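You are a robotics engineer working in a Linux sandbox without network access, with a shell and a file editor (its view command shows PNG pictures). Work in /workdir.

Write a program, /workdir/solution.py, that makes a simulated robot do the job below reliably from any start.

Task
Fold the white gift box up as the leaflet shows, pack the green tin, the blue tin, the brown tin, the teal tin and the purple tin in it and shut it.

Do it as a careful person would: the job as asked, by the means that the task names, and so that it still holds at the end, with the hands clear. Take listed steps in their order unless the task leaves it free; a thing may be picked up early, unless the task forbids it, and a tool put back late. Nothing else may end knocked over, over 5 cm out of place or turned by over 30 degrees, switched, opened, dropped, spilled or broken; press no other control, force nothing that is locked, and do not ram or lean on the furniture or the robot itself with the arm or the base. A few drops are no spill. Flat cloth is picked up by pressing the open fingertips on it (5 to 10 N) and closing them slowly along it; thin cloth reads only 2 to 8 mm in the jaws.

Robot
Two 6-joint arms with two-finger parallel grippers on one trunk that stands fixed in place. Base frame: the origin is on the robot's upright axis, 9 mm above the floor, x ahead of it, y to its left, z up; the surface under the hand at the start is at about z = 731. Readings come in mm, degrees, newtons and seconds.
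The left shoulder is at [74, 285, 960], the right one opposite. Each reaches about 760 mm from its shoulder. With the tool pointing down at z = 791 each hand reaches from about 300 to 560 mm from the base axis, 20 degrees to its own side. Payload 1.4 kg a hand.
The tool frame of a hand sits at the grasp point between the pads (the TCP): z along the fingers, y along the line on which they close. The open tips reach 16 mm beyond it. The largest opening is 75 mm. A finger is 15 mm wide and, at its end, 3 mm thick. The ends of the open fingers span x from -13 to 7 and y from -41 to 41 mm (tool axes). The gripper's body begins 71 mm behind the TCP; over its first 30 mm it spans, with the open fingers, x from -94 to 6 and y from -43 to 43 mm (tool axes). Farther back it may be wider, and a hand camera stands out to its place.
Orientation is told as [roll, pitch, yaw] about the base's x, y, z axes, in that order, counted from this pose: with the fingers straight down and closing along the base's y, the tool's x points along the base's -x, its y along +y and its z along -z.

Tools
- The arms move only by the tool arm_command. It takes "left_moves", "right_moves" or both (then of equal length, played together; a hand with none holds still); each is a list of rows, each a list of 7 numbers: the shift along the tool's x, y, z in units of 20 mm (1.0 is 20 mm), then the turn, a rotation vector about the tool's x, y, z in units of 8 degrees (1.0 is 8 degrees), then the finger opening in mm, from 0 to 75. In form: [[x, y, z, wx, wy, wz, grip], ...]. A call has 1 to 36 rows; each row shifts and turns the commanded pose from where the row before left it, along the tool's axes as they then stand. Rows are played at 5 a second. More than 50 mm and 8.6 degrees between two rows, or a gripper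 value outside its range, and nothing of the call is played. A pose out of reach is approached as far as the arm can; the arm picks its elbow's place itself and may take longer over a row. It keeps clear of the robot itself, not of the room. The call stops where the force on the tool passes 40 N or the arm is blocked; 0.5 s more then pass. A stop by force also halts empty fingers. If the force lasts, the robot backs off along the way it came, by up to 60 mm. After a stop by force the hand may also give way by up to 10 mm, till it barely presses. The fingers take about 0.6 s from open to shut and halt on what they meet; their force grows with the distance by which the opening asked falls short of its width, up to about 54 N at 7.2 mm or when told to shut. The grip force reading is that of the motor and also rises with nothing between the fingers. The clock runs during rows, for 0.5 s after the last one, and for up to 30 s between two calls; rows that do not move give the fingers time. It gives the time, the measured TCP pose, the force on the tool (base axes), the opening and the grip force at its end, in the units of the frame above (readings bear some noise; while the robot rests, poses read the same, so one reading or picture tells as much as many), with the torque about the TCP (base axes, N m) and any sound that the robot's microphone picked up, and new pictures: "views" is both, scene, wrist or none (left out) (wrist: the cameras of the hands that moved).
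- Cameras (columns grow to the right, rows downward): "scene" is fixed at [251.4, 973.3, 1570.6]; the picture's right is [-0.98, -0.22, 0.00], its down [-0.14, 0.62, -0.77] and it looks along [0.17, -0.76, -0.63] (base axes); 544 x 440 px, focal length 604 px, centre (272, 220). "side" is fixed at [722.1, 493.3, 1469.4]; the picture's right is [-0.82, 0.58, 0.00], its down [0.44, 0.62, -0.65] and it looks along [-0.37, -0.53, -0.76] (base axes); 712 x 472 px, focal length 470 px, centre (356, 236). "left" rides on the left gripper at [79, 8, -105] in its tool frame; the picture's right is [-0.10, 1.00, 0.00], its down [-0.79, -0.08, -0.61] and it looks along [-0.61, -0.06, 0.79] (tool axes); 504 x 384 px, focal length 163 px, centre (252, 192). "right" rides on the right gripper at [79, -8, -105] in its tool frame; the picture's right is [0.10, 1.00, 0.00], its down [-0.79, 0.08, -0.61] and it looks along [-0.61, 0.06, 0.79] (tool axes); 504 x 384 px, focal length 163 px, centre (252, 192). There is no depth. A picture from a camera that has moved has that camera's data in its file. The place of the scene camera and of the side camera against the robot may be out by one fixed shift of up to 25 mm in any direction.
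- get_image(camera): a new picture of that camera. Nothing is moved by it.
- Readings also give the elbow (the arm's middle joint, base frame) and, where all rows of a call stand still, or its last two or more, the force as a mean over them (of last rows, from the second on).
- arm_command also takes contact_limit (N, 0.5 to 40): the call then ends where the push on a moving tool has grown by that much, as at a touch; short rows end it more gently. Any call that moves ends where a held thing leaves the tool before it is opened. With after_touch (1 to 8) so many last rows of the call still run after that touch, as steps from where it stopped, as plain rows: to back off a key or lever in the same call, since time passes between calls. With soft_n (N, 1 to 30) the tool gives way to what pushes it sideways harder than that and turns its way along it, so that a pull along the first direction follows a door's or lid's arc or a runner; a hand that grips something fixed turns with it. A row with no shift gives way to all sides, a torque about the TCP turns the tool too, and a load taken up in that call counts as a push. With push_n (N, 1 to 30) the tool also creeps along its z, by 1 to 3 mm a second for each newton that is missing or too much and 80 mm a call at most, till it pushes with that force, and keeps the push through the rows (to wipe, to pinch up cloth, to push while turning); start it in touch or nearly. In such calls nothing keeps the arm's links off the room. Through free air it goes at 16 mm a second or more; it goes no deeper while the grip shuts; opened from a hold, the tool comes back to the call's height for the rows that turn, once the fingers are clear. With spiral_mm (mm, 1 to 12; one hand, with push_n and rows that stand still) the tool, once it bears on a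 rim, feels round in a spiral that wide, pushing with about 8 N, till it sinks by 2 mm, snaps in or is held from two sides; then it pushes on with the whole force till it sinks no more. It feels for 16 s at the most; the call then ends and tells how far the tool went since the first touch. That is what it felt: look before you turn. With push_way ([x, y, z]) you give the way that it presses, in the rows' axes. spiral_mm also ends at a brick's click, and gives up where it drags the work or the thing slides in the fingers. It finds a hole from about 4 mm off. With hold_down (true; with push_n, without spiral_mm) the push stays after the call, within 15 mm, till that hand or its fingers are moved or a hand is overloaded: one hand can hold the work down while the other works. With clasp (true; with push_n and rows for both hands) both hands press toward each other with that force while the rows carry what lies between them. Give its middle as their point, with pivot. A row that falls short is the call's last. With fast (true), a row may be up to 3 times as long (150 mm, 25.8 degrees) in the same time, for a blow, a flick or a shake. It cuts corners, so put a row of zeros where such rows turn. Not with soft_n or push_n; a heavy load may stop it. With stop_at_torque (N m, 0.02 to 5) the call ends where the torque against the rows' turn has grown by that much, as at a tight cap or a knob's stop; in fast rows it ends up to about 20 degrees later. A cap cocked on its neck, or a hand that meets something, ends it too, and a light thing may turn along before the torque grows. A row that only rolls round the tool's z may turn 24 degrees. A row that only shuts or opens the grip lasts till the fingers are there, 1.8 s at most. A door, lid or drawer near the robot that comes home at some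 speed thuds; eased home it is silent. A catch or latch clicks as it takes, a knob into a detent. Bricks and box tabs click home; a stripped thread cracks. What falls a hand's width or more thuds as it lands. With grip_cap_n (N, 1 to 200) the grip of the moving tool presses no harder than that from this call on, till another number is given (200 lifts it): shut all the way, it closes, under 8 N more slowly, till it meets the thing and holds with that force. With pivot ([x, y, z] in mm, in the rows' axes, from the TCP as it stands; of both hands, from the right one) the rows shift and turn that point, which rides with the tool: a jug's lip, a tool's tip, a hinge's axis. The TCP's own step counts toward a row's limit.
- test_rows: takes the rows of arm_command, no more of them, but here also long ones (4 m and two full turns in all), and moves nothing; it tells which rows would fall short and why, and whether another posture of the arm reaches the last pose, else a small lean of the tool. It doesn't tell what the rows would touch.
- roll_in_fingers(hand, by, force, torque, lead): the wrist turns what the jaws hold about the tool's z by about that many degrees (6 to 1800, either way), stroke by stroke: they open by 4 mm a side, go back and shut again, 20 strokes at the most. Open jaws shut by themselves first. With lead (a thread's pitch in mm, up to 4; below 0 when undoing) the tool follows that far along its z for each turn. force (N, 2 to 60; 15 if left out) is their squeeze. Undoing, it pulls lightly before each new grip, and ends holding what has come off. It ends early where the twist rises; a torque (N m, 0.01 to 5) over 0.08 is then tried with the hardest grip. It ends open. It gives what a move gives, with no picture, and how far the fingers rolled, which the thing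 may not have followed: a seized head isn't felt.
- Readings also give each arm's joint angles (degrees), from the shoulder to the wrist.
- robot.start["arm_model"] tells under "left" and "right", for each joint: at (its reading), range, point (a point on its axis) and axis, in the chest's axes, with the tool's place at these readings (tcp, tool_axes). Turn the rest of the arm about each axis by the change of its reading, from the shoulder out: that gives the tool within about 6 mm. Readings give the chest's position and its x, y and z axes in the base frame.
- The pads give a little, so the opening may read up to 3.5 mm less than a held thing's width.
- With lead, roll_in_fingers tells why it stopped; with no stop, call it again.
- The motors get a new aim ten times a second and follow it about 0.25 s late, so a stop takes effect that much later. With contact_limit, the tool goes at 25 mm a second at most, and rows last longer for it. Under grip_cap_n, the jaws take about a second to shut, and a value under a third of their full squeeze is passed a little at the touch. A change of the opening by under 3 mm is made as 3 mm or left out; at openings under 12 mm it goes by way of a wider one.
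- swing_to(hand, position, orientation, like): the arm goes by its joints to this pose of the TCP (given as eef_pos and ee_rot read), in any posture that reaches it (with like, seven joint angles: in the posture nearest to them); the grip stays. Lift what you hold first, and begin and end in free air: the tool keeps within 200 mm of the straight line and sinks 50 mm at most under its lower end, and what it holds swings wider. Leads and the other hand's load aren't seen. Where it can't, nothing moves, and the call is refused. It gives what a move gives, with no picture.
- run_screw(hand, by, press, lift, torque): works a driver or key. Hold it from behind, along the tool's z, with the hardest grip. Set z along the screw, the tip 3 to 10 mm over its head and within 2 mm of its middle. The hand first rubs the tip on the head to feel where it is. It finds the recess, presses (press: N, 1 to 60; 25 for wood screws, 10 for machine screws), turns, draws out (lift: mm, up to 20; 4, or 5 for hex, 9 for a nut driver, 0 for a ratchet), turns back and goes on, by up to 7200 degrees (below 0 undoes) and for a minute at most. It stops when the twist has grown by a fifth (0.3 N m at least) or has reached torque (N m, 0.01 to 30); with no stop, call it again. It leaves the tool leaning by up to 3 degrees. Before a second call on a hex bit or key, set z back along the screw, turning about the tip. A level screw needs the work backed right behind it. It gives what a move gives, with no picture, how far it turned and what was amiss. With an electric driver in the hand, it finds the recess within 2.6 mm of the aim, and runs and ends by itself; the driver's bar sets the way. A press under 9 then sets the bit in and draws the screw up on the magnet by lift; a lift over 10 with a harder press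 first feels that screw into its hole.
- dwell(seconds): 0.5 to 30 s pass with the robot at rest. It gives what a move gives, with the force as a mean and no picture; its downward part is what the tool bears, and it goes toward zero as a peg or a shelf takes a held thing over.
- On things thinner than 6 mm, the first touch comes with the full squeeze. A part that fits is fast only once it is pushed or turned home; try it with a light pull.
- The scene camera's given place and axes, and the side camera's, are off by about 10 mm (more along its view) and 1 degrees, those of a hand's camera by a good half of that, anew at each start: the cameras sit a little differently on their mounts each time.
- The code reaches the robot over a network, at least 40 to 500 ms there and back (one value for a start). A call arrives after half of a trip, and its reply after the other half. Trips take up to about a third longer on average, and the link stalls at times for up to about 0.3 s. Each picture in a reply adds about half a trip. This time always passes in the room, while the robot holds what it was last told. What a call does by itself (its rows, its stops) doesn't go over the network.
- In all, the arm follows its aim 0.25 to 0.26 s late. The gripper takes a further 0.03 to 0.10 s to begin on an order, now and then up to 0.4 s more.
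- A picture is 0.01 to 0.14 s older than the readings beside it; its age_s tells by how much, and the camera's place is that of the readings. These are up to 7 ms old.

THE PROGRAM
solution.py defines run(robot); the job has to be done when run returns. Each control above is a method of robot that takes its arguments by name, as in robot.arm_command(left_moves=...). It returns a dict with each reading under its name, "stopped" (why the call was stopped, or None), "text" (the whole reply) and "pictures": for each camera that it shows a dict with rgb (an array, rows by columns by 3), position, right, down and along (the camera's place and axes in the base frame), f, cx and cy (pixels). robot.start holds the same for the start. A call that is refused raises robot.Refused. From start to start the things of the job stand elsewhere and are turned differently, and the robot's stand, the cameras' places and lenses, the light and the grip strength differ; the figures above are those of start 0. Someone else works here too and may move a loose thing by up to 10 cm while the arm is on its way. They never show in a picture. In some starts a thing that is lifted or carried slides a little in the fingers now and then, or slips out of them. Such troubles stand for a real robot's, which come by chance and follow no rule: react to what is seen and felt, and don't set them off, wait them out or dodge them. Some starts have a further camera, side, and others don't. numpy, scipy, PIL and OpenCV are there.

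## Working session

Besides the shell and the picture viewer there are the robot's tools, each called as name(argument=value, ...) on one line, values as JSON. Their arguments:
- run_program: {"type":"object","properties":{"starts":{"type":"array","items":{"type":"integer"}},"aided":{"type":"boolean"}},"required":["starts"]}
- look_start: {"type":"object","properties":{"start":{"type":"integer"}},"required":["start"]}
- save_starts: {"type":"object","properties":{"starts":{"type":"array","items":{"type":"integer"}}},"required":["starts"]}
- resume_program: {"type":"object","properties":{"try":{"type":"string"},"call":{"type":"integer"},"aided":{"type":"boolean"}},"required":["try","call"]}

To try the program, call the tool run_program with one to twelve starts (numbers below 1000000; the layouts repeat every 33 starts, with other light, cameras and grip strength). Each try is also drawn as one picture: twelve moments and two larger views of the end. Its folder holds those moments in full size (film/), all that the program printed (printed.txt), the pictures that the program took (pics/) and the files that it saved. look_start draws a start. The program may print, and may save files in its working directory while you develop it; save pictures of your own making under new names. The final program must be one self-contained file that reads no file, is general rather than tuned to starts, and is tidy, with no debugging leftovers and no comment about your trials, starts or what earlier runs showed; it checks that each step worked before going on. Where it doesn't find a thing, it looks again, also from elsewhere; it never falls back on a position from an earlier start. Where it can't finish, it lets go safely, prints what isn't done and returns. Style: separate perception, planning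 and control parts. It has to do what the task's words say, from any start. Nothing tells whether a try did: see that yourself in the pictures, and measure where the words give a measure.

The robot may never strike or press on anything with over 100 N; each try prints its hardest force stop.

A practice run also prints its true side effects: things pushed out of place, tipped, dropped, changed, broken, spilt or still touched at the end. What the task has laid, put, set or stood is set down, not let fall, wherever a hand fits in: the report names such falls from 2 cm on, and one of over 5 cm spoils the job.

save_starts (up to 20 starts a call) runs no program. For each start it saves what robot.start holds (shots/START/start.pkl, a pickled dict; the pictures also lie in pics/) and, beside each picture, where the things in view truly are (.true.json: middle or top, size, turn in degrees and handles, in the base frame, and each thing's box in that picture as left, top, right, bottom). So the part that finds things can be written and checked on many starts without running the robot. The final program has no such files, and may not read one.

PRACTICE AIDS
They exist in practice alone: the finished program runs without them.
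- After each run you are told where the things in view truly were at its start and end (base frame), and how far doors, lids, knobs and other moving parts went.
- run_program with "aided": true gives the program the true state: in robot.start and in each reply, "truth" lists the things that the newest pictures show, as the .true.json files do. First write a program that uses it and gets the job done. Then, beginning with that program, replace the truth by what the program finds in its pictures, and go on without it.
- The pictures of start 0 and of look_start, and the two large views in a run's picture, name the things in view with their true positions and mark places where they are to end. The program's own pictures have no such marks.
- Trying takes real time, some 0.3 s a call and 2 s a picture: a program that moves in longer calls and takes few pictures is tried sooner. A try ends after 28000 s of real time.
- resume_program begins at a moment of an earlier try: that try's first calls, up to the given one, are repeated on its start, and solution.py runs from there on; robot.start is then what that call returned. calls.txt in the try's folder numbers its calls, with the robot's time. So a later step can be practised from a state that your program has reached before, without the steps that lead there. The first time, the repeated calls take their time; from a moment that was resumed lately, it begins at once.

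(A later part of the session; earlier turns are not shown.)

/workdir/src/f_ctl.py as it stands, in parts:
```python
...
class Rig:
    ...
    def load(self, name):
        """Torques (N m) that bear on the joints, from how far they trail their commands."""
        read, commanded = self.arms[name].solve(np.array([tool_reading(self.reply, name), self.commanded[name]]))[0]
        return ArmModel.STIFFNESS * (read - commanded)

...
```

```bash
cd /workdir && cat src/e_strokes.py
```

```text
# Strokes. Each function gives the options for the working hand and, where the box has to be
# held, for the other one. Card keeps only two thirds of a bend, so folds are overbent and held.

SET_TIME, SIDE_PUSH, SIDE_PLACES, HEM_LEAN = 10, 6.5, (-60, -30, 0, 30, 60), 42
OPPOSITE = {"side+": "side-", "side-": "side+"}


def press_marks(point, spot, gap, force, clear_of=({},)):
    """Come down on a point and bear on it while the creases take these angles."""
    down = Mark(point, spot, gap, stride=5)
    return ([down.but(point=down.point + 18 * EZ, stride=15), down]
            + ending([down.but(force=-load * EZ) for load in (3, 6)], "feel" if point[2] == CARD else None)
            + [down.but(force=-load * EZ) for load in np.linspace(6, force, 4)[1:]]
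            + [down.but(force=-force * EZ, angles=angles) for angles in clear_of])


def holds(points, gap, force, touching, clear_of=({},), facings=range(-120, 141, 20), cost=lambda x, y: 0.0):
    """Ways to pin a flat panel to the bench with the fingertips."""
    poses = attitudes(facings, (0, 20, 34, 42), (0,) if gap else (-25, -12, 0, 12, 25),
                      lambda _, pitch, roll: (np.hypot(pitch, 1.3 * roll) / 45) ** 4 + pitch / 300)
    return [Option(press_marks((x, y, CARD), (5 if gap else 2, 0, FINGER_END), gap, force, clear_of), poses, touching,
                   cost(x, y), y=y, away=(0, 0, 72)) for x, y in points]


def tray_holds(force, clear_of=({},), cost=lambda x, y: 0.0):
    return holds(product((-45, 0, 45), (-45, -20, 10, 35)), 0, force, ["floor"], clear_of, range(-90, 121, 30), cost)


def out_of_line(choice, helper):
    return (abs(choice.y - helper.y) / 80) ** 3


def pad_options(script, axis, **details):
    """Strokes for the pad of the outer finger, with the jaws lying across a crease."""
    options = []
    for way in (1, -1):
        poses = attitudes(azimuth(way * axis) + vec(0, -9, 9), (0, 15, 30, 42), [-6 * way],
                          lambda facing, pitch, _: (pitch / 80) ** 2 + abs(facing - azimuth(way * axis)) / 15)
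        side = np.sign(poses[0][0][:, 1] @ np.cross(EZ, axis))
        options.append(Option(script(side), poses, script=partial(script, side), **details))
    return options


def landing(at):
    """Come down beside an edge and feel for the bench; `at` gives the mark for a height and a downward force."""
    return ([at(12, 0).but(stride=15, then="settle"), at(5, 0), at(0, 0), at(0, 3), at(0, 6).but(then="feel"), at(0, 3)])


def edge_lift(pivot, axis, length, push, top, side, skew=0.0):
    """Press a pad against an edge that lies flat and raise it by friction, which leaves a crease
    bent a little: enough for a finger to get under its panel afterwards."""
    def at(radius, angle, inward=0.0, upward=0.0, above=0.0):
        out, up = turn(axis, angle) @ np.cross(EZ, axis), turn(axis, angle) @ EZ
        return Mark(pivot + radius * out + above * EZ, finger_spot(side, 70, 6), 70,
                    inward * (skew / 245 * EY - out) + upward * up)

    angles = np.r_[1, np.linspace(3, top, int(length * np.radians(top) / 12) + 4)]
    return (landing(lambda above, down: at(length + 14, 0, 0, -down, above))
            + [at(length + 6, 0, 1, -3), at(length, 0, push / 2, -3)]
            + [at(length, 0, push, -down) for down in (3, 3, 3, 2.5, 2, 1.5, 1, 0.5, 0, 0)]
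            + ending([at(length, angle, push, 200 / length * min(1, angle / 12)) for angle in angles], SET_TIME)
            + [at(length, angle, 0.7 * push) for angle in angles[:1:-2]]
            + [at(length + 14, 3), at(length + 14, 3, above=60)])


def side_mark(name, y, side, skew, angle, force=0.0, out=0.0, above=0.0, down=0.0):
    """The outer finger's pad against a side wall."""
    panel = PANELS[name]
    outward = np.cross(EZ, panel.axis)
    lap, gap = np.interp(angle, (30, 80), (9, 13)), np.interp(angle, (30, 90), (65, 25))
    edge = turn(panel.axis, angle) @ ((43.5 - lap * (angle >= 90)) * outward - 1.5 * EZ) - lap * (angle < 90) * EZ
    point = np.maximum(panel.hinge + y * EY + edge, (-1e3, -1e3, 0)) + out * outward + above * EZ
    return Mark(point, finger_spot(side, gap, 6), gap, angles={name: angle},
                force=force * (turn(panel.axis, max(angle, 75)) @ EZ + skew / 200 * EY) - down * EZ)


def pinch_lift(name, y, *_):
    """Pinch a side wall that stands and lift the floor by it about the opposite crease."""
    panel = PANELS[name]

    def at(tilt, gap=CARD, above=0.0):
        foot = panel.hinge * (-1, 1, 1) + turn(panel.axis, tilt) @ (panel.hinge * (2, 0, 0))
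        return Mark(foot + (0, y, 24 + above), (4, 0, FINGER_END), gap, min(1, tilt / 12) * turn(panel.axis, tilt) @ EZ,
                    shut=gap == CARD, angles={name: 84})

    tilts = np.linspace(0, 50, 9)
    return ([at(0, 60).but(then="settle")] + [at(0, gap) for gap in (40, 25, 15, 8)] + ending([at(0)] * 3, "gripped")
            + ending([at(tilt) for tilt in tilts], SET_TIME) + [at(tilt) for tilt in tilts[::-1]]
            + [at(0, 70)] * 2 + [at(0, 70, 50)])


def loosen_side(name, angles):
    """Pin a side wall and tilt the rest of the blank up about its crease."""
    panel, opposite = PANELS[name], OPPOSITE[name]
    options = [option for y in SIDE_PLACES for option in pad_options(
        partial(pinch_lift, opposite, y) if angles[opposite] > 40 else
        partial(edge_lift, vec(panel.hinge[0], y, 0), -panel.axis, 226.5, 8.5, 43), -panel.axis, y=y)]
    return options, holds([(np.sign(panel.hinge[0]) * 110, y) for y in SIDE_PLACES], 20, 20, PANELS,
                          facings=(-120, -90, -60, -30, 30, 60, 90, 120), cost=lambda x, y: (y / 150) ** 2), out_of_line


def raise_side(name, angles):
    """Sweep a side wall in over the floor as far as it goes. One that has been bent before yields more easily at first."""
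    first, goal = angles[name], 145

    def push(angle):
        share = np.interp(first, (20, 50), (1, 0.3)) + (angle - first) / (0.5 * first + 13)
        return SIDE_PUSH * min(1, share) + 1.5 * (angle > 125)

    def script(y, side, skew=0.0):
        at = partial(side_mark, name, y, side, skew)
        down = 1.5 * (at(first).point[2] < 2)
        return (landing(partial(at, first, 0, 14))[:6 if down else 3]
                + [at(first, push(first) * share, down=down) for share in (0.15, 0.5, 1)]
                + ending([at(angle, push(angle)) for angle in np.linspace(first, goal, 13)[1:]], 2 * SET_TIME)
                + [at(angle, SIDE_PUSH * max(0, 1 - k / 5)) for k, angle in enumerate(np.linspace(goal, 72, 8))]
                + [at(72, above=45)])

    options = [option for y in SIDE_PLACES for option in pad_options(partial(script, y), PANELS[name].axis, y=y)]
    low = angles[OPPOSITE[name]] < 30
    points = product(-np.sign(PANELS[name].hinge[0]) * (vec(78) if low else vec(62, 48)), SIDE_PLACES)
    return options, holds(points, 20, 20, ["floor"] + [OPPOSITE[name]] * int(low), [{name: 90}],
                          (-120, -90, -60, -40, 40, 60, 90, 120)), out_of_line


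def fold_ear(name, angles, goal=135):
    """Push an ear round with the shut fingertips."""
    panel, first = PANELS[name], max(angles[name], 0)
    across, along = np.sign(panel.hinge[:2])

    def at(angle, force=0.0, out=0.0, above=0.0):
        frame = panel_frames({**angles, name: angle})[name]
        point, face = apply(frame, panel.hinge + 39 * np.cross(EZ, panel.axis) - 1.5 * EZ), frame[:3, 2]
        point[2] = np.interp(angle, (20, 70), (10, 20)) + above
        return Mark(point - out * face, TIPS, 0, force * face, angles={name: angle}, against=face)

    marks = ([at(first, out=12).but(stride=15)] + ending([at(angle, 1) for angle in np.linspace(first, goal, 12)], 8)
             + [at(angle) for angle in np.linspace(goal, 65, 6)] + [at(65, above=55)])
    turns, costs = attitudes(along * np.arange(15, 136, 15), (15, 0, -15, -30),
                             cost=lambda facing, pitch, _: (pitch / 50) ** 2 + ((abs(facing) - 90) / 100) ** 2)
    poses = np.concatenate([turn(EY, across * lean) @ turns for lean in (0, 15)]), np.r_[costs + 0.3, costs]
    return [Option(marks, poses)], holds(product((-40, 0), (-160, -115, 0, 115, 160)), 60, 16,
                                         ["floor", "front", "rim", "inner", "back", "lid"],
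                                         cost=lambda x, y: abs(y + 115 * along) / 600 + abs(x) / 400)


def wall_grips(angles):
    """Ways to pinch a side wall, best the one that leans more, stand it upright and bear on the floor.
    The wall's end then stops the front wall."""
    def script(name, y):
        panel, first = PANELS[name], angles[name]

        def at(angle, gap=CARD, down=0.0, above=0.0):
            swing = turn(panel.axis, angle - 90)
            return Mark(panel.hinge + swing @ (0, y, CARD / 2 + above), (4, 0, FINGER_END), gap, -down * EZ, swing=swing,
                        shut=gap == CARD, angles={name: angle}, stride=20)

        return ([at(first, 45, 0, 14).but(then="settle"), at(first, 28, 0, 9), at(first, 15, 0, 4), at(first, 8)]
                + ending([at(first, 8, 3), at(first, 8, 3), at(first, CARD, 3), at(first, CARD, 3)], "gripped")
                + [at(89, CARD, down) for down in (3, 8, 13, 18)])

    poses = attitudes((-90, 90), (0, 15, 30, 42))
    return [Option(script(name, y), poses, ["floor", name], np.clip((angles[name] - angles[opposite] - 2) / 4, 0, 1.2), hover=85,
                   bends={name: 89}, x=PANELS[name].hinge[0]) for name, opposite in OPPOSITE.items() for y in (0, 25, 45, 60)]


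def hem_options(script, angles):
    """Strokes with the jaws lying across the front wall, each on the side that the other hand grips."""
    options = [Option(script(x, side), attitudes([facing], (0, 10, 20, 32), cost=lambda _, pitch, __: (pitch / 60) ** 2),
                      hover=90, x=x) for x in (-50, -20, 20, 50) for facing, side in ((0, -1), (180, 1))]
    return options, wall_grips(angles), lambda choice, helper: (abs(choice.x - helper.x) / 85) ** 10


def raise_front(angles):
    """While the other hand tilts the box, get the outer finger under the front wall and sweep it up against the ears.
    Then push again near the free edge, which starts the crease of the wall's top."""
    def script(x, side):
        def at(front, force=0.0, out=0.0, tilted=0.0, support=1.0, lap=27, rim=0):
            bent = dict(front=front, rim=max(rim, angles["rim"]), inner=angles["inner"] + 9 * bool(rim))
            pad = turn(EX, -max(sum(bent.values()), 90 - HEM_LEAN))
            tilt = about((-np.sign(x) * HALF_WIDTH, 0, 0), -x * EY, tilted * np.degrees(25 / (HALF_WIDTH + abs(x))))
            return Mark(apply(panel_frames(bent)["inner"], (x, -187, 0)) + lap * pad[:, 1] - out * EY, finger_spot(side, OPEN, 4),
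                        OPEN, force * pad[:, 2], swing=turn(EX, HEM_LEAN), angles=bent, carry=tilt, support=support, stride=12)

        first, second = angles["front"], max(angles["front"], 16)
        tilted = (second - first) / 16
        marks = [at(second, 0, 36, 0, 0).but(then="settle"), at(first, 0, 34, tilted, 0).but(then=1)]
        marks += [at(first + share * (second - first), 2.5 * share * tilted, 0, tilted * (1 - share), 0) for share in np.linspace(0, 1, 5)]
        marks += [at(second, 2.5 * tilted, support=support) for support in (0.2, 0.5, 1)]
        marks += [at(front, 3) for front in np.linspace(second, 90, 8)[1:]]
        marks += [at(70, 1.5), at(50), at(50, out=10), at(50, out=10, lap=9).but(then="settle")]
        marks += [at(front, force, lap=9) for front, force in np.linspace((52, 0), (90, 2.5), 5)]
        marks += ending([at(90, 5.5, lap=9, rim=rim) for rim in np.linspace(12, 58, 6)], SET_TIME)
        return marks + [at(front, force, out, lap=9, rim=rim) for front, force, out, rim in
                        ((85, 2.5, 0, 45), (68, 1, 0, 35), (52, 0, 0, 25), (52, 0, 20, 25))]

    return hem_options(script, angles)


def bend_rim(angles):
    """Pinch the inner wall, lean it in and lay the front wall down under it. That bends the wall's top
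    well past square, without which it would spring the tabs out of their slots."""
    first, rest = vec(angles["front"], angles["rim"], angles["inner"]), vec(33, 70, 2)

    def at(front, rim, inner, inward=0.0, down=0.0, gap=CARD, out=0.0):
        now = dict(front=front, rim=rim, inner=inner)
        return Mark(apply(panel_frames(now)["inner"], (0, -168, CARD / 2)), (4, 0, FINGER_END + out), gap, (0, inward, -down),
                    swing=turn(EX, 90 - front - rim - inner), torque=-0.012 * down * EX, angles=now, shut=gap == CARD, stride=12)

    leaning, laid, raised = vec(65, max(first[1] + 18, 50), 8, 0, 5), vec(0, 120, 10, 1, 9), vec(55, 72, 2, 2, -2)
    marks = ([at(*first, gap=50, out=35), at(*first, gap=50).but(then="settle")] + [at(*first, gap=gap) for gap in (30, 15, 8)]
             + ending([at(*first)] * 2, "gripped") + [at(*row) for row in np.linspace([*first, 0, 0], leaning, 6)]
             + ending([at(*row) for row in np.linspace(leaning, laid, 10)], SET_TIME)
             + [at(*row) for row in np.linspace(laid, raised, 8)] + [at(*rest), at(*rest, gap=30), at(*rest, gap=30, out=55)])
    return ([Option(marks, attitudes((0, 180), (0, 10, 20, 32), cost=lambda _, pitch, __: (pitch / 60) ** 2))],
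            holds([(0, y) for y in (45, 60, 115, 160)], 40, 16, ["floor", "back", "lid"]))


def roll_front(angles):
    """Stand the front wall against a side wall's end with the outer fingertip, and roll the inner wall over the ears
    with the other one. Then clasp the two walls with the inner fingertip leading, which brings the tabs over their slots."""
    def script(x, side):
        def at(gap, lean, push, down=0.0, height=33, front=90, out=0.0):
            top = apply(panel_frames(dict(front=front))["front"], PANELS["rim"].hinge + x * EX)
            pad = turn(EX, -max(front, 90 - HEM_LEAN))
            return Mark(top + (WALL - height) * pad[:, 1] - out * EY, finger_spot(side, gap, 4), gap, push * pad[:, 2] - down * EZ,
                        swing=turn(EX, lean), angles=dict(front=front) if lean > 30 else dict(front=90, rim=90, inner=90), stride=8)

        first = min(angles["front"], 70)
        rolling = [at(OPEN, HEM_LEAN, 0, front=first, out=35).but(stride=20, then="settle")]
        rolling += [at(OPEN, HEM_LEAN, 5.5 * share, front=first + share * (90 - first)) for share in np.linspace(0, 1, 7)]
        rolling += ending([at(OPEN, HEM_LEAN, 7)] * 2, 1)
        rolling += [at(54, HEM_LEAN, 7), at(54, 40, 6, 3, 29), at(54, 40, 4, 6, 21), at(54, 40, 2, 8, 12).but(then=1)]
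        rolling += [at(gap, lean, 2, 9, 11).but(stride=4) for gap, lean in ((49, 33), (43, 26), (35, 19))]
        rolling += [at(27, 12, 1, 7, 11).but(stride=4, then="arrived"), at(24, 4, 0, 3, 11)]
        marks = rolling if angles["front"] < 82 else [at(50, -10, 0, 0, 55, out=12).but(then="settle"), at(50, -10, 0, 0, 11, out=20)]
        marks += [at(gap, -10, 0, 1, 11, out=6).but(stride=4) for gap in (22, 18, 14, 9, 9)]
        marks += ending([at(9, -10, 0, down, 10, out=6) for down in np.linspace(3, 15, 5)], SET_TIME)
        marks += [at(9, -10, 0, down, 10, out=6) for down in (10, 5)]
        return marks + [at(24, -6, 0, 3, 11, out=7).but(stride=4), at(60, 0, 0, 0, 11, out=25), at(60, 0, 0, 0, 100, out=25).but(stride=20)]

    return hem_options(script, angles)


def press_rim(_):
    """Press the top of the front wall down, with the fingertips lying across it, till the tabs click into the floor."""
    turns, costs = attitudes((-120, -105, -90, -75, -60, 60, 75, 90, 105, 120), [0], cost=lambda facing, *_: cos(facing) ** 2)
    poses = np.concatenate([turn(EY, -lean) @ turns for lean in (0, 12, 24)]), np.r_[costs, costs + 0.3, costs + 0.9]

    def script(x):
        def at(height, force=0.0):
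            return Mark((x, -91.5, height), TIPS, 0, force * vec(0, 0.04, -1), stride=4 if height < 50 else 20)

        return ([at(62).but(then="settle")] + ending([at(47, force) for force in (0, 2, 4, 6, 8, 10)], "borne")
                + ending([at(47, force) for force in np.arange(12, 30.1, 1.5)], 3) + [at(47, force) for force in (24, 18, 12, 6, 0)] + [at(100)])

    return [Option(script(x), poses, hover=90) for x in (-50, 0, 50)],


def loosen_lid(_):
    script = partial(edge_lift, vec(0, HALF_DEPTH, 0), EX, 261.5, 3.5, 42)
    return pad_options(script, EX), tray_holds(25, cost=lambda x, y: ((y - 40) / 120) ** 2 + (x / 120) ** 2)


def raise_back(angles):
    """Scoop the flap up, pinch it and pull the back wall upright by the lid."""
    b0, l0 = angles["back"], angles["lid"]

    def script(x, side):
        def at(back, lid, gap, pull=0.0, lean=45.0, lap=28, aside=0):
            edge = apply(panel_frames(dict(back=back, lid=lid))["lid"], (x, 358, 0))
            chord = unit(edge - (x, HALF_DEPTH, 0))
            return Mark(edge, finger_spot(side, gap - 2 * aside, 2, FINGER_END - lap), gap,
                        pull * chord + (not aside) * np.cross(EX, chord), swing=turn(EX, -lean),
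                        angles=dict(back=back, lid=lid), shut=gap == CARD, stride=15)

        b1, l1 = max(13, b0), max(32, l0)
        lean = 90 - b1 - l1
        marks = [at(b0, l0, 60, 0, lean, -35, 22), at(b0, l0, 60, 0, lean, aside=8)]
        marks += [at(*row, 0, lean) for row in (*np.linspace((b0, l0, 60), (b1, l1, 40), 4),
                                                *np.linspace((b1, l1, 30), (b1, l1, 4), 4))]
        marks += ending([at(b1, l1, CARD, 0, lean)] * 2, "gripped")
        pulled = [(b1 + 1, 31, 2), (b1 + 3, 30, 3)] + [(back, 28, 4) for back in np.linspace(b1 + 7, 92, 14)]
        marks += ending([at(back, lid, CARD, pull, 90 - lid - back * 8 / 9) for back, lid, pull in pulled], SET_TIME)
        marks += [at(back, lid, CARD, 0, 90 - back - lid) for back, lid in np.linspace((85, 28), (45, 21), 7)]
        return marks + [at(45, 21, 30, 0, 24, lap, 13) for lap in (28, -25)]

    options = [Option(script(x, side), attitudes([facing], (0, 15, 25, 32, 40)), cost=abs(x) / 100)
               for x in (-35, 0, 35) for facing, side in ((0, 1), (180, -1))]
    return options, tray_holds(28, [dict(back=90, lid=33)], lambda x, y: ((y - 40) / 80) ** 2)


def twist_marks(name, angles, point, first, goal, rise, torque, way_in, ignoring=None):
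    """Pinch a panel of the lid and turn it about its crease, while the lid comes up by `rise` degrees."""
    def at(angle, risen=0.0, gap=CARD, out=0.0, lag=0.0, twisting=0.0):
        bent = {"back": angles["back"] + 0.4 * risen, "lid": angles["lid"] + 0.6 * risen, name: angle - lag}
        axes = panel_frames({**bent, name: angle})[name][:3, :3]
        return Mark(apply(panel_frames(bent)[name], point), (0, 0, FINGER_END + out), gap, swing=axes, shut=gap == CARD,
                    angles={**bent, **(ignoring or {})}, torque=twisting * axes @ PANELS[name].axis, stride=12)

    ahead, rest = first - angles[name], 0.6 * goal
    return ([at(first, gap=60, out=way_in, lag=ahead), at(first, gap=60, lag=ahead).but(then="settle")]
            + [at(first, gap=CARD + 45 * share, lag=ahead * share) for share in np.linspace(1, 0.1, 6)]
            + ending([at(first)] * 2, "gripped")
            + ending([at(*row, twisting=torque) for row in np.linspace((first, 0), (goal, rise), 20)], SET_TIME)
            + [at(*row) for row in np.linspace((goal, rise), (rest, 0), 8)]
            + [at(rest, gap=24), at(rest, gap=24, out=way_in + 5)])


def pinch_attitudes(ways_in, inward, cost):
    """Hands that come along these ways in a panel's plane with their cameras toward `inward`."""
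    turns = [np.column_stack([x, np.cross(z, x), z]) for z in ways_in for x in (np.cross(EZ, z), np.cross(z, EZ))
             if x @ inward > -0.6]
    return np.array(turns), np.array([cost(axes[:, 2]) for axes in turns])


def fold_wing(name, angles, goal=158):
    outward = np.cross(EZ, PANELS[name].axis)
    poses = pinch_attitudes([-cos(slant) * EY - sin(slant) * outward for slant in range(10, 41, 5)], -outward,
                            lambda z: (z @ outward + 0.47) ** 2 * 5)
    point = (WING_HINGE + 25) * outward + vec(0, LID_HINGE + 150, CARD / 2)
    return [Option(twist_marks(name, angles, point, angles[name] + ahead, goal, rise, 0.2, 75, {"flap": -40}), poses,
                   cost=ahead / 100 + 0.2 * (rise == 0)) for ahead in (0, 25, 50) for rise in (0, 15, 30)], tray_holds(15)


def fold_flap(angles, goal=135):
    options = []
    for end, ahead, rise in product((-1, 0, 1), (0, 20, 40, 55), (-5, -18)):
        slants = range(10, 61, 10) if end else range(50, 131, 10)
        poses = pinch_attitudes([-cos(slant) * (end or 1) * EX - sin(slant) * EY for slant in slants], -EY, lambda z: 0)
        point = vec(48 * end, FLAP_HINGE + (18 if end else 12), CARD / 2)
        options.append(Option(twist_marks("flap", angles, point, angles["flap"] + ahead, goal, rise, 0.1, 45), poses,
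                              cost=ahead / 100 + 0.6 * abs(end)))
    return options, tray_holds(15)


def push_lid(angles):
    """Push the lid over from behind, ending with one finger on the back wall and one on the lid."""
    def at(back, lid, along, force, gap=0, out=0):
        frame = panel_frames(dict(back=back, lid=lid))["lid"]
        return Mark(apply(frame, (0, LID_HINGE + along, -out)), (-1, -gap / 2 - 1, FINGER_END), gap, force * frame[:3, 2],
                    swing=turn(EX, np.interp(back + lid, (45, 90), (-25, 0))), angles=dict(back=back, lid=lid), stride=12)

    slack = np.clip(angles["lid"] - 18, 0, 30)
    rows = [(42, 20 + slack, 150, 0.3), (60, 26 + slack, 150, 0.5), (72, 30 + slack, 100, 1, 30), (82, 32 + slack, 60, 1.5, 50),
            (90, 42 + slack / 2, 42, 2, 50), (90, 55 + slack / 5, 40, 3, 50)]
    rows = [row for row in rows[:-1] if row[0] + row[1] > angles["back"] + angles["lid"]] + rows[-1:]
    first = at(angles["back"], angles["lid"], rows[0][2], 0, *rows[0][4:], out=22)
    poses = attitudes((-12, 0, 12), (0, 15, 30), [-50], lambda facing, pitch, _: abs(facing) / 30 + (pitch / 80) ** 2)
    return [Option([first] + [at(*row) for row in rows], poses, away=(0, 45, 25), bends=at(*rows[-1]).angles)]


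def tuck_flap():
    """Bring the lid down with one finger while the other one pushes the flap in behind the front wall,
    then press the lid's front edge home."""
    def at(lid, gap, lean, inward=0.0, down=1.2, then=None):
        bent = dict(back=90, lid=lid)
        frame = panel_frames(bent)["lid"]
        return Mark(apply(frame, (0, FLAP_HINGE - np.interp(lid, (35, 45), (20, 27)), 0)), finger_spot(1, gap, -1), gap,
                    frame[:3, :3] @ (0, -inward, down), swing=turn(EX, lean), angles=bent, stride=10,
                    support=lid < 70, then=then)

    marks = [at(35, OPEN, 0, 0, 0, "settle"), at(45, OPEN, 0, 0, 0), at(55, OPEN, 5), at(62, OPEN, 12, then="arrived"),
             at(72, 60, 22, then="arrived")]
    marks += ending([at(72, gap, 22, inward) for gap, inward in np.linspace((46, 0), (27, 3), 7)], 1)
    marks += [at(76, 27, 26, 3), at(81.5, 27, 31, 3, 2, "arrived"), at(83, 36, 15, 0, 2), at(84, 60, 0, 0, 2),
              at(86, 60, -4, 0, 2, "alone")]
    marks += ending([at(91, 60, -4, 0, force) for force in (2, 4, 6, 8, 10, 12)], SET_TIME)
    marks += [at(90, 60, -4, 0, force) for force in (8, 4, 0)] + [at(lid, OPEN, -4, 0, 0) for lid in (80, 65, 50, 35)]
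    return [Option(marks, attitudes([0], (0, 15, 30), cost=lambda _, pitch, __: (pitch / 40) ** 2))]


def shut_lid(angles):
    return tuck_flap(), push_lid(angles)


def slide_marks(point, gap, force, slide, moves_box):
    """Bear on a thing with the fingertips and slide it over the bench."""
    marks = press_marks(point, (4, 0, FINGER_END), gap, force)
    carries = [blend(np.eye(4), slide, share) for share in np.linspace(0, 1, 14)]
    drag = 0.28 * force * unit(apply(slide, point) - point)

    def at(carry, load, above=0):
        moved = dict(carry=carry, point=point + above * EZ) if moves_box else dict(point=apply(carry, point + above * EZ))
        return marks[-1].but(force=load, stride=12, **moved)

    return (marks + [at(carry, drag - force * EZ) for carry in carries]
            + [at(slide, -force * share * EZ) for share in (1, 0.5, 0)] + [at(slide, 0 * EZ, 60)])


def slide_blank(slide):
    """One hand on the lid and one on the front end slide the flat blank."""
    poses = attitudes(range(-60, 91, 15), (0, 20, 35, 46), cost=lambda _, pitch, __: (pitch / 50) ** 2)
    flat = ["floor", "front", "rim", "inner", "back", "lid"]
    return [[Option(slide_marks(vec(x, y, CARD), 50, 6, slide, True), poses, flat, abs(x) / 150)
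             for x in (-45, 0, 45) for y in places] for places in ((-165, -118, -50), (180, 240, 295))]


def carry_tray(slide):
    """Take the tray by a wall and move it."""
    def script(x, y, thickness):
        def at(height, gap, share=0.0, shut=False):
            return Mark((x, y, height), (0, 0, FINGER_END), gap, shut=shut, carry=blend(np.eye(4), slide, share), stride=20)

        return ([at(18, 40).but(then="settle"), at(18, thickness)] + ending([at(18, thickness, 0, True)] * 2, "gripped")
                + [at(21, thickness, share, True) for share in np.linspace(0, 1, 12)]
                + [at(18, thickness, 1, True)] * 2 + [at(18, 40, 1), at(95, 40, 1)])

    walls = [(x, -93, 10, (0, 180), 0.3) for x in (-30, 0, 30)]
    walls += [(side * HALF_WIDTH, y, CARD, (90, -90), 0) for side in (1, -1) for y in (-40, 0)]
    return [Option(script(x, y, thickness), attitudes(facings, (0, 15, 30, 42)), cost=cost, hover=90)
            for x, y, thickness, facings, cost in walls]


def carry_tin(start, goal, over_wall):
    """Take a tin from one place of its foot to another, keeping it level and low."""
    def script(turned, start):
        def at(share, height, gap, stride=30):
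            return Mark(start + share * (goal - start) + (16 + height) * EZ, (-2, 0, 8), gap,
                        swing=turn(EZ, share * turned), stride=stride)

        def height(share):
            near = np.abs(start + share * (goal - start))[:2].max() < HALF_DEPTH + 85
            return 12 + (WALL + CARD if near and over_wall else TIN_HEIGHT)

        return ([at(0, 28, OPEN).but(then="settle"), at(0, 0, OPEN, 12), at(0, 0, 54, 12)]
                + ending([at(0, 0, 44)] * 3, "gripped")
                + ending([at(share, height(share), 44) for share in np.linspace(0, 1, 13)] + [at(1, 32, 44)], "settle")
                + ending([at(1, 8, 44, 12), at(1, -1, 44, 4)], "gripped") + [at(1, 0, 60)] * 2 + [at(1, 75, 60, 20)])

    poses = attitudes(range(-120, 121, 15), (-15, 0, 15, 30, 42))
    return [Option(script(turned, start), poses, ["floor"], abs(turned) / 200, hover=90, goal=goal,
                   script=partial(script, turned)) for turned in (0, -40, 40, -80, 80)]


def drag_tin(start, shift, cost):
    """Draw a tin that is too far off for a grip nearer by its top."""
    def script(short, start):
        return slide_marks(start + TIN_HEIGHT * EZ + short * unit(shift), 20, 5, pose(None, shift), False)

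    poses = attitudes(range(-60, 61, 10), (15, 30, 42, 50, 55), (-12, 0, 12))
    return [Option(script(short, start), poses, ["floor"], cost + short / 10, hover=60, goal=start + shift,
                   script=partial(script, short)) for short in (3, 10)]
```

```bash
cd /workdir && cat src/e_tsteps.py src/c_box.py
```

```text
# The order of the folds, and where the box and the tins have to be for them.

class Step:
    """One fold: its strokes, the angles that it should leave and those that it must reach, the lists of angles to try
    when reading them, a place (x, y, yaw) of the box that suits the arms, the steps that prepare for it,
    the clicks that must have been heard, and other strokes to take turns with after a failure."""

    def __init__(self, label, strokes, leaves, least, scans, suits, *needs, clicks=0, otherwise=None):
        self.label, self.strokes, self.leaves, self.least = label, strokes, leaves, dict(zip(leaves, least))
        self.scans, self.suits, self.needs, self.clicks, self.otherwise = scans, suits, needs, clicks, otherwise or strokes

    def done(self, angles, clicks):
        return all(angles[name] >= angle for name, angle in self.least.items()) and clicks >= self.clicks


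def scan(name, first, last, step=2):
    return [{name: angle} for angle in np.arange(first, last, step)]


def lid_scan(backs, lids):
    return [dict(back=back, lid=slope - back) for back in backs for slope in range(0, 185, 2)
            if lids[0] <= slope - back <= lids[1]]


def folding_steps():
    tray, lid, wings, last = (400, 70, 8), (400, 130, 5), (400, 20, 42), (400, 30, 0)
    ears = ("front ear+", "front ear-", "back ear+", "back ear-")
    hem, standing = dict(front=90, inner=98, rim=82), lid_scan(range(0, 71, 7), (0, 45))
    locked = {**hem, **dict.fromkeys((*OPPOSITE, *ears[:2]), 90)}
    fronts = [[hem] + [dict(front=front, rim=min(bend, 70), inner=max(bend - 70, 0))
                       for front, bend in product(range(0, 81, 5), range(0, 141, 10))]] + [scan(name, 56, 92) for name in OPPOSITE]
    steps = []

    def add(*details, **more):
        steps.append(Step(*details, **more))
        return steps[-1]

    def add_side(name, least, loosening):
        return add(f"raising {name}", partial(raise_side, name), {name: 80}, [least], [scan(name, 0, 100)], tray, loosening)

    first = add("loosening side+", partial(loosen_side, "side+"), {"side+": 12, "side-": 1}, [6],
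                [scan("side+", 0, 40), scan("side-", 0, 60)], tray)
    second = add("loosening side-", partial(loosen_side, "side-"), {"side-": 12, "side+": 74}, [6],
                 [scan("side-", 0, 40), scan("side+", 0, 90)], tray, add_side("side+", 70, first))
    add_side("side+", 78, first)
    add_side("side-", 77, second)
    folding = [add(f"folding {name}", partial(fold_ear, name), {name: 82}, [65], [scan(name, -12, 120, 3)], tray) for name in ears]
    raising = add("raising the front wall", raise_front, dict(front=55, rim=32, inner=2), [18, 15], fronts, tray)
    bending = add("bending the wall's top in", bend_rim, dict(rim=70, front=30, inner=2), [56], fronts, tray, raising)
    rolling = add("rolling the front wall over", roll_front, locked, [82, 82], fronts, tray, bending)
    add("pressing the tabs home", press_rim, locked, [82, 82], fronts, tray, rolling, clicks=2, otherwise=roll_front)
    loosening = add("loosening the lid", loosen_lid, {"lid": 10}, [4],
                    [scan("lid", 0, 30, 1), *(step.scans[0] for step in folding[2:])], lid)
    raising = add("raising the back wall", raise_back, {"back": 42, "lid": 20}, [22], [standing], lid, loosening, *folding[2:])
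    for name in ("wing+", "wing-"):
        add(f"folding {name}", partial(fold_wing, name), {name: 93, "back": 40, "lid": 16}, [87],
            [standing, scan(name, -12, 130, 3)], wings, raising)
    add("folding the flap", fold_flap, {"flap": 80, "back": 38, "lid": 14}, [68], [standing, scan("flap", -12, 125, 3)], last)
    add("shutting the lid", shut_lid, {"back": 88, "lid": 92}, [82, 85],
        [lid_scan(range(10, 91, 8), (6, 94))], last, *steps[-3:])
    return steps


def plan_step(planner, step):
    """The strokes of the working hand and of the helping one, if any, and their cost."""
    lid = apply(planner.box, np.vstack([PANELS["wing-"].outline, PANELS["flap"].outline]))
    if planner.angles["back"] < 20 and lid[:, 0].min() < CHEST[1, 0] + 10:
        raise OutOfReach("the lid lies under the robot's chest")
    options, *helping = step.strokes(planner.angles)
    return planner.best_pair(options, *helping) if helping else planner.best_alone(options)


def step_cost(planner, step):
    with suppress(OutOfReach):
        return plan_step(planner, step)[2]
    return 14.0


def box_body(edges, angles):
    """Points all over the box, in its own axes."""
    frames = panel_frames(angles)
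    rims = [apply(frame, edges.points[edges.panel == index][::4]) for index, frame in enumerate(frames.values())]
    return np.vstack(rims + [apply(frames[name], PANELS[name].outline.mean(0) + square_grid(50, 50)) for name in ("floor", "lid")])


def placed(places, points):
    """Points of the box at each of several places (x, y, z, yaw)."""
    ahead, left = heading(places[:, 3:]), heading(places[:, 3:] + 90)
    return places[:, None, :3] + points[:, :1] * ahead + points[:, 1:2] * left + points[:, 2:] * EZ


def better_place(scene, steps):
    """A place of the box where these steps can be made, above all the first. Gives its pose,
    the tins that are in the way, and the points that they have to keep clear of."""
    estimator, bench, colours = scene.estimator, scene.bench, list(scene.loose)
    here, angles = estimator.part("place"), estimator.angles()
    places = here + np.array(list(product(range(-180, 181, 20), range(-300, 301, 25), [0], range(-72, 73, 8))))
    unsuited = (((places[:, [0, 1, 3]] - steps[0].suits) / (60, 110, 17)) ** 2).sum(1)
    places, unsuited = places[unsuited < 9], unsuited[unsuited < 9]
    body = box_body(estimator.edges, angles)
    fingers = vec(0, -205 if angles["front"] < 45 else -135, 0) + np.outer((-45, 0, 45), EX)

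    def gaps(at, points):
        points = placed(at, points)
        room = np.minimum(bench.room(points), block_distance(points, *CHEST) - 10).min(1)
        return np.column_stack([room] + [np.linalg.norm(points - scene.loose[colour], axis=-1).min(1) - TIN_RADIUS
                                         for colour in colours])

    shares = np.linspace(0, 1, 7)
    on_the_way = np.min([gaps(here + share * (places - here), body) for share in shares[1:]], 0)
    blocked = on_the_way < np.minimum(10, gaps(here[None], body) - 3)
    blocked[:, 1:] |= gaps(places, fingers)[:, 1:] < 10
    on_bench = bench.inset(placed(places, square_grid(85, 85))).min(1) > 0
    effort = 0.8 * blocked[:, 1:].sum(1) + np.linalg.norm((places - here) / (300, 300, 1, 120), axis=1)
    order, best = np.where(on_bench & ~blocked[:, 0], unsuited + 1.5 * effort, np.inf), (np.inf, None)
    for tried in range(40):
        index = order.argmin()
        if np.isinf(order[index]) or best[0] < 0.8 + 0.2 * tried:
            break
        box, bent, total = pose(turn(EZ, places[index, 3]), places[index, :3]), angles, effort[index]
        moved = list(compress(colours, blocked[index, 1:]))
        for step, weight in zip(steps, [3] + [2 if len(steps) <= 4 else 0.5] * len(steps)):
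            if total < best[0]:
                total += weight * max(0, step_cost(Planner(scene, moved, box, bent), step) - EASY)
                bent = {**bent, **step.leaves}
        if total < best[0]:
            with suppress(OutOfReach):
                total += max(0, box_move(Planner(scene, moved), box)[2] - EASY)
                best = min(best, (total, index))
        order += 2 * np.exp(-(((places - places[index]) / (30, 50, 1, 11)) ** 2).sum(1))
        order[index] = np.inf
    if best[1] is None:
        raise OutOfReach("there is no better place for the box")
    goal = places[best[1]]
    swept = np.vstack([*placed(here + np.outer(shares, goal - here), body), *placed(goal[None], fingers)])
    return pose(turn(EZ, goal[3]), goal[:3]), list(compress(colours, blocked[best[1], 1:])), swept


def box_move(planner, goal):
    """The strokes of one hand, or of both, that bring the box to a pose, and their cost."""
    slide = inverse(planner.box) @ goal
    if planner.angles["front"] < 82:
        return planner.best_pair(*slide_blank(slide))
    return planner.best_alone(carry_tray(slide))


def tin_parking(scene, colour, swept, near):
    """A stroke that sets a tin down on a free spot near a point, clear of the swept points."""
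    bench, planner = scene.bench, Planner(scene, [colour])
    spots = apply(bench.frame, square_grid(20, 600))
    spots = spots[(bench.inset(spots) > 40) & (bench.room(spots) > 42) & (spots[:, 0] > 220)]
    spots = spots[np.argsort(np.linalg.norm(spots - near, axis=1))]
    to_box = inverse(planner.box)
    for points, room in ((swept * (1, 1, 0), 60), (np.reshape(scene.tins(), (-1, 3)) * (1, 1, 0), 72)):
        spots = spots[np.linalg.norm(spots[:, None] * (1, 1, 0) - points, axis=-1).min(1) > room]
    while len(spots):
        choices = planner.rank(carry_tin(*apply(to_box, [scene.loose[colour], spots[0]]), planner.angles["side+"] > 45), keep=1)
        if choices and choices[0].cost < FAIR:
            return choices[0]
        spots = spots[np.linalg.norm(spots - spots[0], axis=1) > 50]
    raise OutOfReach(f"there is nowhere to put the {colour} tin")


def free_spots(packed):
    """The spots of the floor that are left, each shifted as little as the tins beside it call for."""
    spots = []
    for spot in TIN_SPOTS:
        near = spot + square_grid(2, 8)
        for taken in packed.values():
            near = near[np.linalg.norm(near - taken, axis=1) > 2 * TIN_RADIUS + 7]
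        if len(near):
            spots.append(near[np.linalg.norm(near - spot, axis=1).argmin()])
    return spots


def tin_drag(scene, colour):
    """A stroke that draws a tin toward the robot over bare bench or, within the box, onto a free spot."""
    planner, start, options = Planner(scene, [colour]), scene.loose[colour], []
    inside = apply(inverse(planner.box), start)
    if np.abs(inside).max() < HALF_WIDTH:
        return planner.best([option for spot in free_spots(scene.packed)
                             for option in drag_tin(inside, (spot - inside) * (1, 1, 0), np.linalg.norm(spot - inside) / 30)])
    hindrances = np.vstack([planner.tins, np.c_[apply(planner.box, square_grid(48, 96)), np.full(25, 15)]])
    for direction, length in product(range(105, 256, 15), (40, 80, 130)):
        shift = length * heading(direction)
        way = start + np.outer(np.linspace(0, 1, 9), shift)
        room = np.minimum(scene.bench.room(way), sphere_gaps(way[:, None], vec(0), hindrances))
        if room.min() > min(TIN_RADIUS + 8, room[0] - 3) and scene.bench.inset(way[-1]) > 40:
            gain = np.subtract(*[min(np.linalg.norm((end - arm.base)[:2]) for arm in planner.arms.values())
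                                 for end in way[[0, -1]]])
            options += drag_tin(inside, shift @ planner.box[:3, :3], (130 - gain) / 60 + np.exp((TIN_RADIUS - room[-1]) / 25))
    return planner.best(options)


def tin_packing(scene, colour):
    """A stroke that sets a tin on a free spot of the floor or, where none does, one that brings it within reach."""
    planner = Planner(scene, [colour])
    start = apply(inverse(planner.box), scene.loose[colour])
    choices = planner.rank([option for spot in free_spots(scene.packed) for option in carry_tin(start, spot, True)], keep=1)
    choices = [choice for choice in choices if choice.cost < FAIR]
    if not choices:
        return tin_drag(scene, colour)
    return min(choices, key=lambda choice: choice.cost + (choice.goal[0] + choice.goal[1] / 2) / 150)


def lookouts(planner, target, spots):
    """Options that put the fingertips on one of these spots (base axes, the first preferred)
    with a point in clear view of the hand's camera."""
    options, to_box = [], inverse(planner.box)
    for spot in spots:
        sight = target - spot
        facing, pitch = azimuth(sight), np.clip(azimuth((120 - sight[2], np.hypot(*sight[:2]) + 80)) - 25, 0, 30)
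        poses = attitudes(facing * vec(1, 0.7, 0.3), pitch * vec(1, 0.5, 0),
                          cost=lambda f, p, _: abs(f - facing) / 80 + (pitch - p) / 40)
        options.append(Option([Mark(apply(to_box, spot), TIPS, OPEN, swing=to_box[:3, :3])], poses, (),
                              np.linalg.norm(spot - spots[0]) / 150))
    return options


def resting_place(planner, hand, eyes, others):
    """Where a hand waits: aside, with the box in view, and hiding little of it from the fixed cameras."""
    side = 1 if hand == "left" else -1
    spots = [vec(x, side * y + 20, planner.box[2, 3] + height) for height in (240, 330)
             for x, y in [*product((330, 270, 390), (390, 460, 310)), (200, 560), (130, 580)]]
    corners = np.vstack([apply(planner.box @ frame, PANELS[name].outline) for name, frame in panel_frames(planner.angles).items()])

    def cost(choice):
        centres, radii = planner.arms[hand].hull(choice.tools[-1], OPEN)
        return choice.cost + 12 * np.mean([behind_spheres(unit(corners - eye), centres - eye, radii) for eye in eyes])

    choices = planner.rank(lookouts(planner, apply(planner.box, (0, 15 + 75 * side, 0)), spots), [hand], others, keep=2)
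    if not choices:
        raise Trouble(f"the {hand} hand has nowhere to wait")
    return min(choices, key=cost)


EASY, FAIR = 2.2, 3.2

# ---------------------------------------------------------------------------
# Box model.  Box axes: origin on the bench under the middle of the floor,
# y from the front wall toward the lid, z up.
# ---------------------------------------------------------------------------

CARD = 3.0
HALF_WIDTH, HALF_DEPTH, WALL = 91.5, 96.5, 43.0
EAR_HINGE, LID_HINGE, FLAP_HINGE, WING_HINGE = 93.3, 139.5, 322.7, 87.7


class Panel:
    """A stiff piece of the blank. Its outline runs anticlockwise as it lies flat;
    the last edge (last corner to first) is the crease that joins it to its parent."""

    def __init__(self, parent, outline, free_edges):
        self.parent = parent
        self.outline = np.array([(x, y, CARD / 2) for x, y in outline])
        self.free_edges = free_edges
        self.hinge = (self.outline[0] + self.outline[-1]) / 2
        self.axis = unit(self.outline[0] - self.outline[-1])

    def mirrored(self, parent):
        last = len(self.outline) - 2
        return Panel(parent, [(-x, y) for x, y, _ in self.outline[::-1]], [last - i for i in self.free_edges])


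def both_halves(half):
    return half + [(-x, y) for x, y in half[::-1]]


def cut_blank():
    side = Panel("floor", [(91.5, -93.3), (135, -93.3), (135, 93.3), (91.5, 93.3)], [1])
    front_ear = Panel("side+", [(95.2, -93.3), (95.2, -149.3), (123, -149.3), (133.4, -129.5), (133.4, -93.3)], [0, 1, 2, 3])
    back_ear = Panel("side+", [(133.4, 93.3), (133.4, 124), (123.3, 144), (95.2, 144), (95.2, 93.3)], [0, 1, 2, 3])
    wing = Panel("lid", [(87.7, 145), (102, 152.5), (113, 165), (123.3, 184), (123.3, 304), (87.7, 319)], [0, 1, 2, 3, 4])
    return {
        "floor": Panel(None, both_halves([(91.5, -96.5), (91.5, 96.5)]), []),
        "side+": side, "side-": side.mirrored("floor"),
        "front ear+": front_ear, "front ear-": front_ear.mirrored("side-"),
        "back ear+": back_ear, "back ear-": back_ear.mirrored("side-"),
        "front": Panel("floor", both_halves([(-93.3, -96.5), (-93.3, -139.5)]), [0, 2]),
        "rim": Panel("front", both_halves([(-89.5, -139.5), (-89.5, -146.3)]), [0, 2]),
        "inner": Panel("rim", both_halves([(-89.5, -146.3), (-87.3, -187), (-68, -187), (-66, -190.3), (-35, -190.3),
                                           (-33, -187)]), [0, 1, 3, 5, 7, 9, 10]),
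        "back": Panel("floor", both_halves([(91.5, 96.5), (91.5, 139.5)]), [0, 2]),
        "lid": Panel("back", both_halves([(87.7, 139.5), (87.7, 322.7)]), []),
        "wing+": wing, "wing-": wing.mirrored("lid"),
        "flap": Panel("lid", both_halves([(83, 322.7), (71, 358)]), [0, 1, 2]),
    }


PANELS = cut_blank()
CREASES = [name for name in PANELS if name != "floor"]
SLOTS = [(-69, -32, -92.2, -87.8), (32, 69, -92.2, -87.8)]


def panel_frames(angles):
    """Where each panel of the flat blank has gone, given the crease angles."""
    frames = {"floor": np.eye(4)}
    for name in CREASES:
        panel = PANELS[name]
        frames[name] = frames[panel.parent] @ about(panel.hinge, panel.axis, angles.get(name, 0.0))
    return frames
```

```bash
cd /workdir && ls runs | tail -16; python3 - <<'E'
import pickle,re,glob
TN={'front wall':'front','wall top':'rim','inner wall':'inner'}
for run in ['075_start5','095_start1','096_start33','096_start35','096_start40','096_start50','096_start53']:
    try: c=pickle.load(open(f'runs/{run}/calls.pkl','rb'))
    except Exception as e: print(run,e);continue
    idx=[i for i,x in enumerate(c) if 'click' in x[3]['text']]
    print(run,'first call',c[0][0])
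    for i in idx:
        for n,k,kw,r in c[i-2:i+5]:
            ex=[l[:60] for l in r['text'].split('\n') if not l.startswith(('left_','right_','time_s','chest','left joints allow','right joints allow'))]
            a={TN[t['name'][15:]]:t['now'] for t in r.get('truth',[]) if t['name'][15:] in TN}
            print('  ',n,k,a,ex)
E
```

```text
092_start1
093_start1
094_start1
095_start1
096_start33
096_start34
096_start35
096_start36
096_start37
096_start39
096_start40
096_start47
096_start50
096_start53
097_start50
098_start47
075_start5 first call 338
   437 get_image {'rim': 70.9, 'inner': 107.6, 'front': 89.7} ['taken']
   439 arm_command {'rim': 70.9, 'inner': 107.6, 'front': 89.7} []
   441 arm_command {'rim': 88.8, 'inner': 90.2, 'front': 90.6} ['heard: click, click']
   442 dwell {'rim': 88.8, 'inner': 90.2, 'front': 90.6} []
   444 arm_command {'rim': 88.9, 'inner': 90.2, 'front': 89.3} []
   445 get_image {'rim': 88.9, 'inner': 90.2, 'front': 89.3} ['taken']
   447 arm_command {} []
095_start1 first call 375
   492 arm_command {'front': 89.6, 'inner': 101.8, 'rim': 78.7} []
   494 arm_command {'front': 89.6, 'inner': 101.8, 'rim': 78.8} []
   496 arm_command {'front': 89.4, 'inner': 98.3, 'rim': 80.6} ['heard: click, click']
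   498 arm_command {'front': 89.4, 'inner': 98.3, 'rim': 80.6} []
   500 arm_command {'rim': 80.6, 'inner': 98.3, 'front': 89.4} []
   502 arm_command {'rim': 80.6, 'inner': 98.3, 'front': 89.4} []
   504 arm_command {'rim': 80.6, 'inner': 98.3, 'front': 89.4} []
096_start33 first call 2
   442 arm_command {'inner': 58.8, 'front': 88.5, 'rim': 96.9} []
   444 arm_command {'inner': 73.7, 'front': 88.4, 'rim': 88.3} []
   445 dwell {'front': 89.5, 'inner': 97.3, 'rim': 83.3} ['heard: click, click']
   447 arm_command {'front': 89.5, 'inner': 97.3, 'rim': 83.3} ['stopped in row 1 (right hand): the held thing left the tool;']
   449 arm_command {'rim': 83.6, 'inner': 95.4, 'front': 89.3} []
   451 arm_command {'rim': 83.6, 'inner': 95.4, 'front': 89.3} []
   453 arm_command {'inner': 95.4, 'rim': 83.6, 'front': 89.3} []
096_start35 first call 2
   788 dwell {'front': 83.1, 'rim': 56.8, 'inner': 63.2} []
   790 arm_command {'inner': 84.1, 'front': 87.5, 'rim': 73.3} []
   792 arm_command {'front': 89.5, 'inner': 98.4, 'rim': 81.1} ['heard: click, click', 'stopped in row 7 (right hand): the held thing left the tool;']
   794 arm_command {'front': 89.5, 'inner': 97.6, 'rim': 82.9} []
   795 dwell {'front': 89.5, 'inner': 97.7, 'rim': 82.8} []
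   797 arm_command {'rim': 82.9, 'inner': 96.1, 'front': 89.4} []
   799 arm_command {'rim': 82.9, 'inner': 96.1, 'front': 89.4} []
096_start40 first call 2
   687 arm_command {'rim': 78.6, 'inner': 100.3, 'front': 89.4} []
   689 arm_command {'rim': 78.6, 'inner': 100.3, 'front': 89.4} []
   691 arm_command {'rim': 80.8, 'inner': 98.1, 'front': 89.4} ['heard: click, click']
   693 arm_command {'rim': 89.7, 'inner': 89.3, 'front': 90.6} []
   694 dwell {'rim': 89.8, 'inner': 89.3, 'front': 90.6} []
   696 arm_command {'rim': 89.8, 'inner': 89.3, 'front': 89.3} []
   698 arm_command {} []
096_start50 first call 2
   404 arm_command {'inner': 61.2, 'front': 88.4, 'rim': 94.4} ['stopped in row 8 (right hand): the held thing left the tool;']
   406 arm_command {'inner': 60.9, 'front': 88.4, 'rim': 95.1} []
   408 arm_command {'front': 89.5, 'inner': 97.4, 'rim': 83.1} ['heard: click, click', 'stopped in row 8 (right hand): the held thing left the tool;']
   410 arm_command {'front': 89.5, 'inner': 97.4, 'rim': 83.2} []
   411 dwell {'front': 89.5, 'inner': 97.4, 'rim': 83.2} []
   413 arm_command {'rim': 83.2, 'inner': 95.8, 'front': 89.3} []
   415 arm_command {'rim': 83.2, 'inner': 95.8, 'front': 89.3} []
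096_start53 first call 2
   508 arm_command {'inner': 107.6, 'front': 89.9, 'rim': 72.7} []
   509 dwell {'inner': 107.4, 'front': 89.9, 'rim': 72.9} []
   511 arm_command {'rim': 80.6, 'inner': 98.3, 'front': 89.4} ['heard: click, click']
   513 arm_command {'rim': 80.6, 'inner': 98.3, 'front': 89.4} []
   515 arm_command {'inner': 98.3, 'rim': 80.6, 'front': 89.4} []
   517 arm_command {'rim': 80.6, 'inner': 98.3, 'front': 89.4} []
   519 arm_command {} []
```

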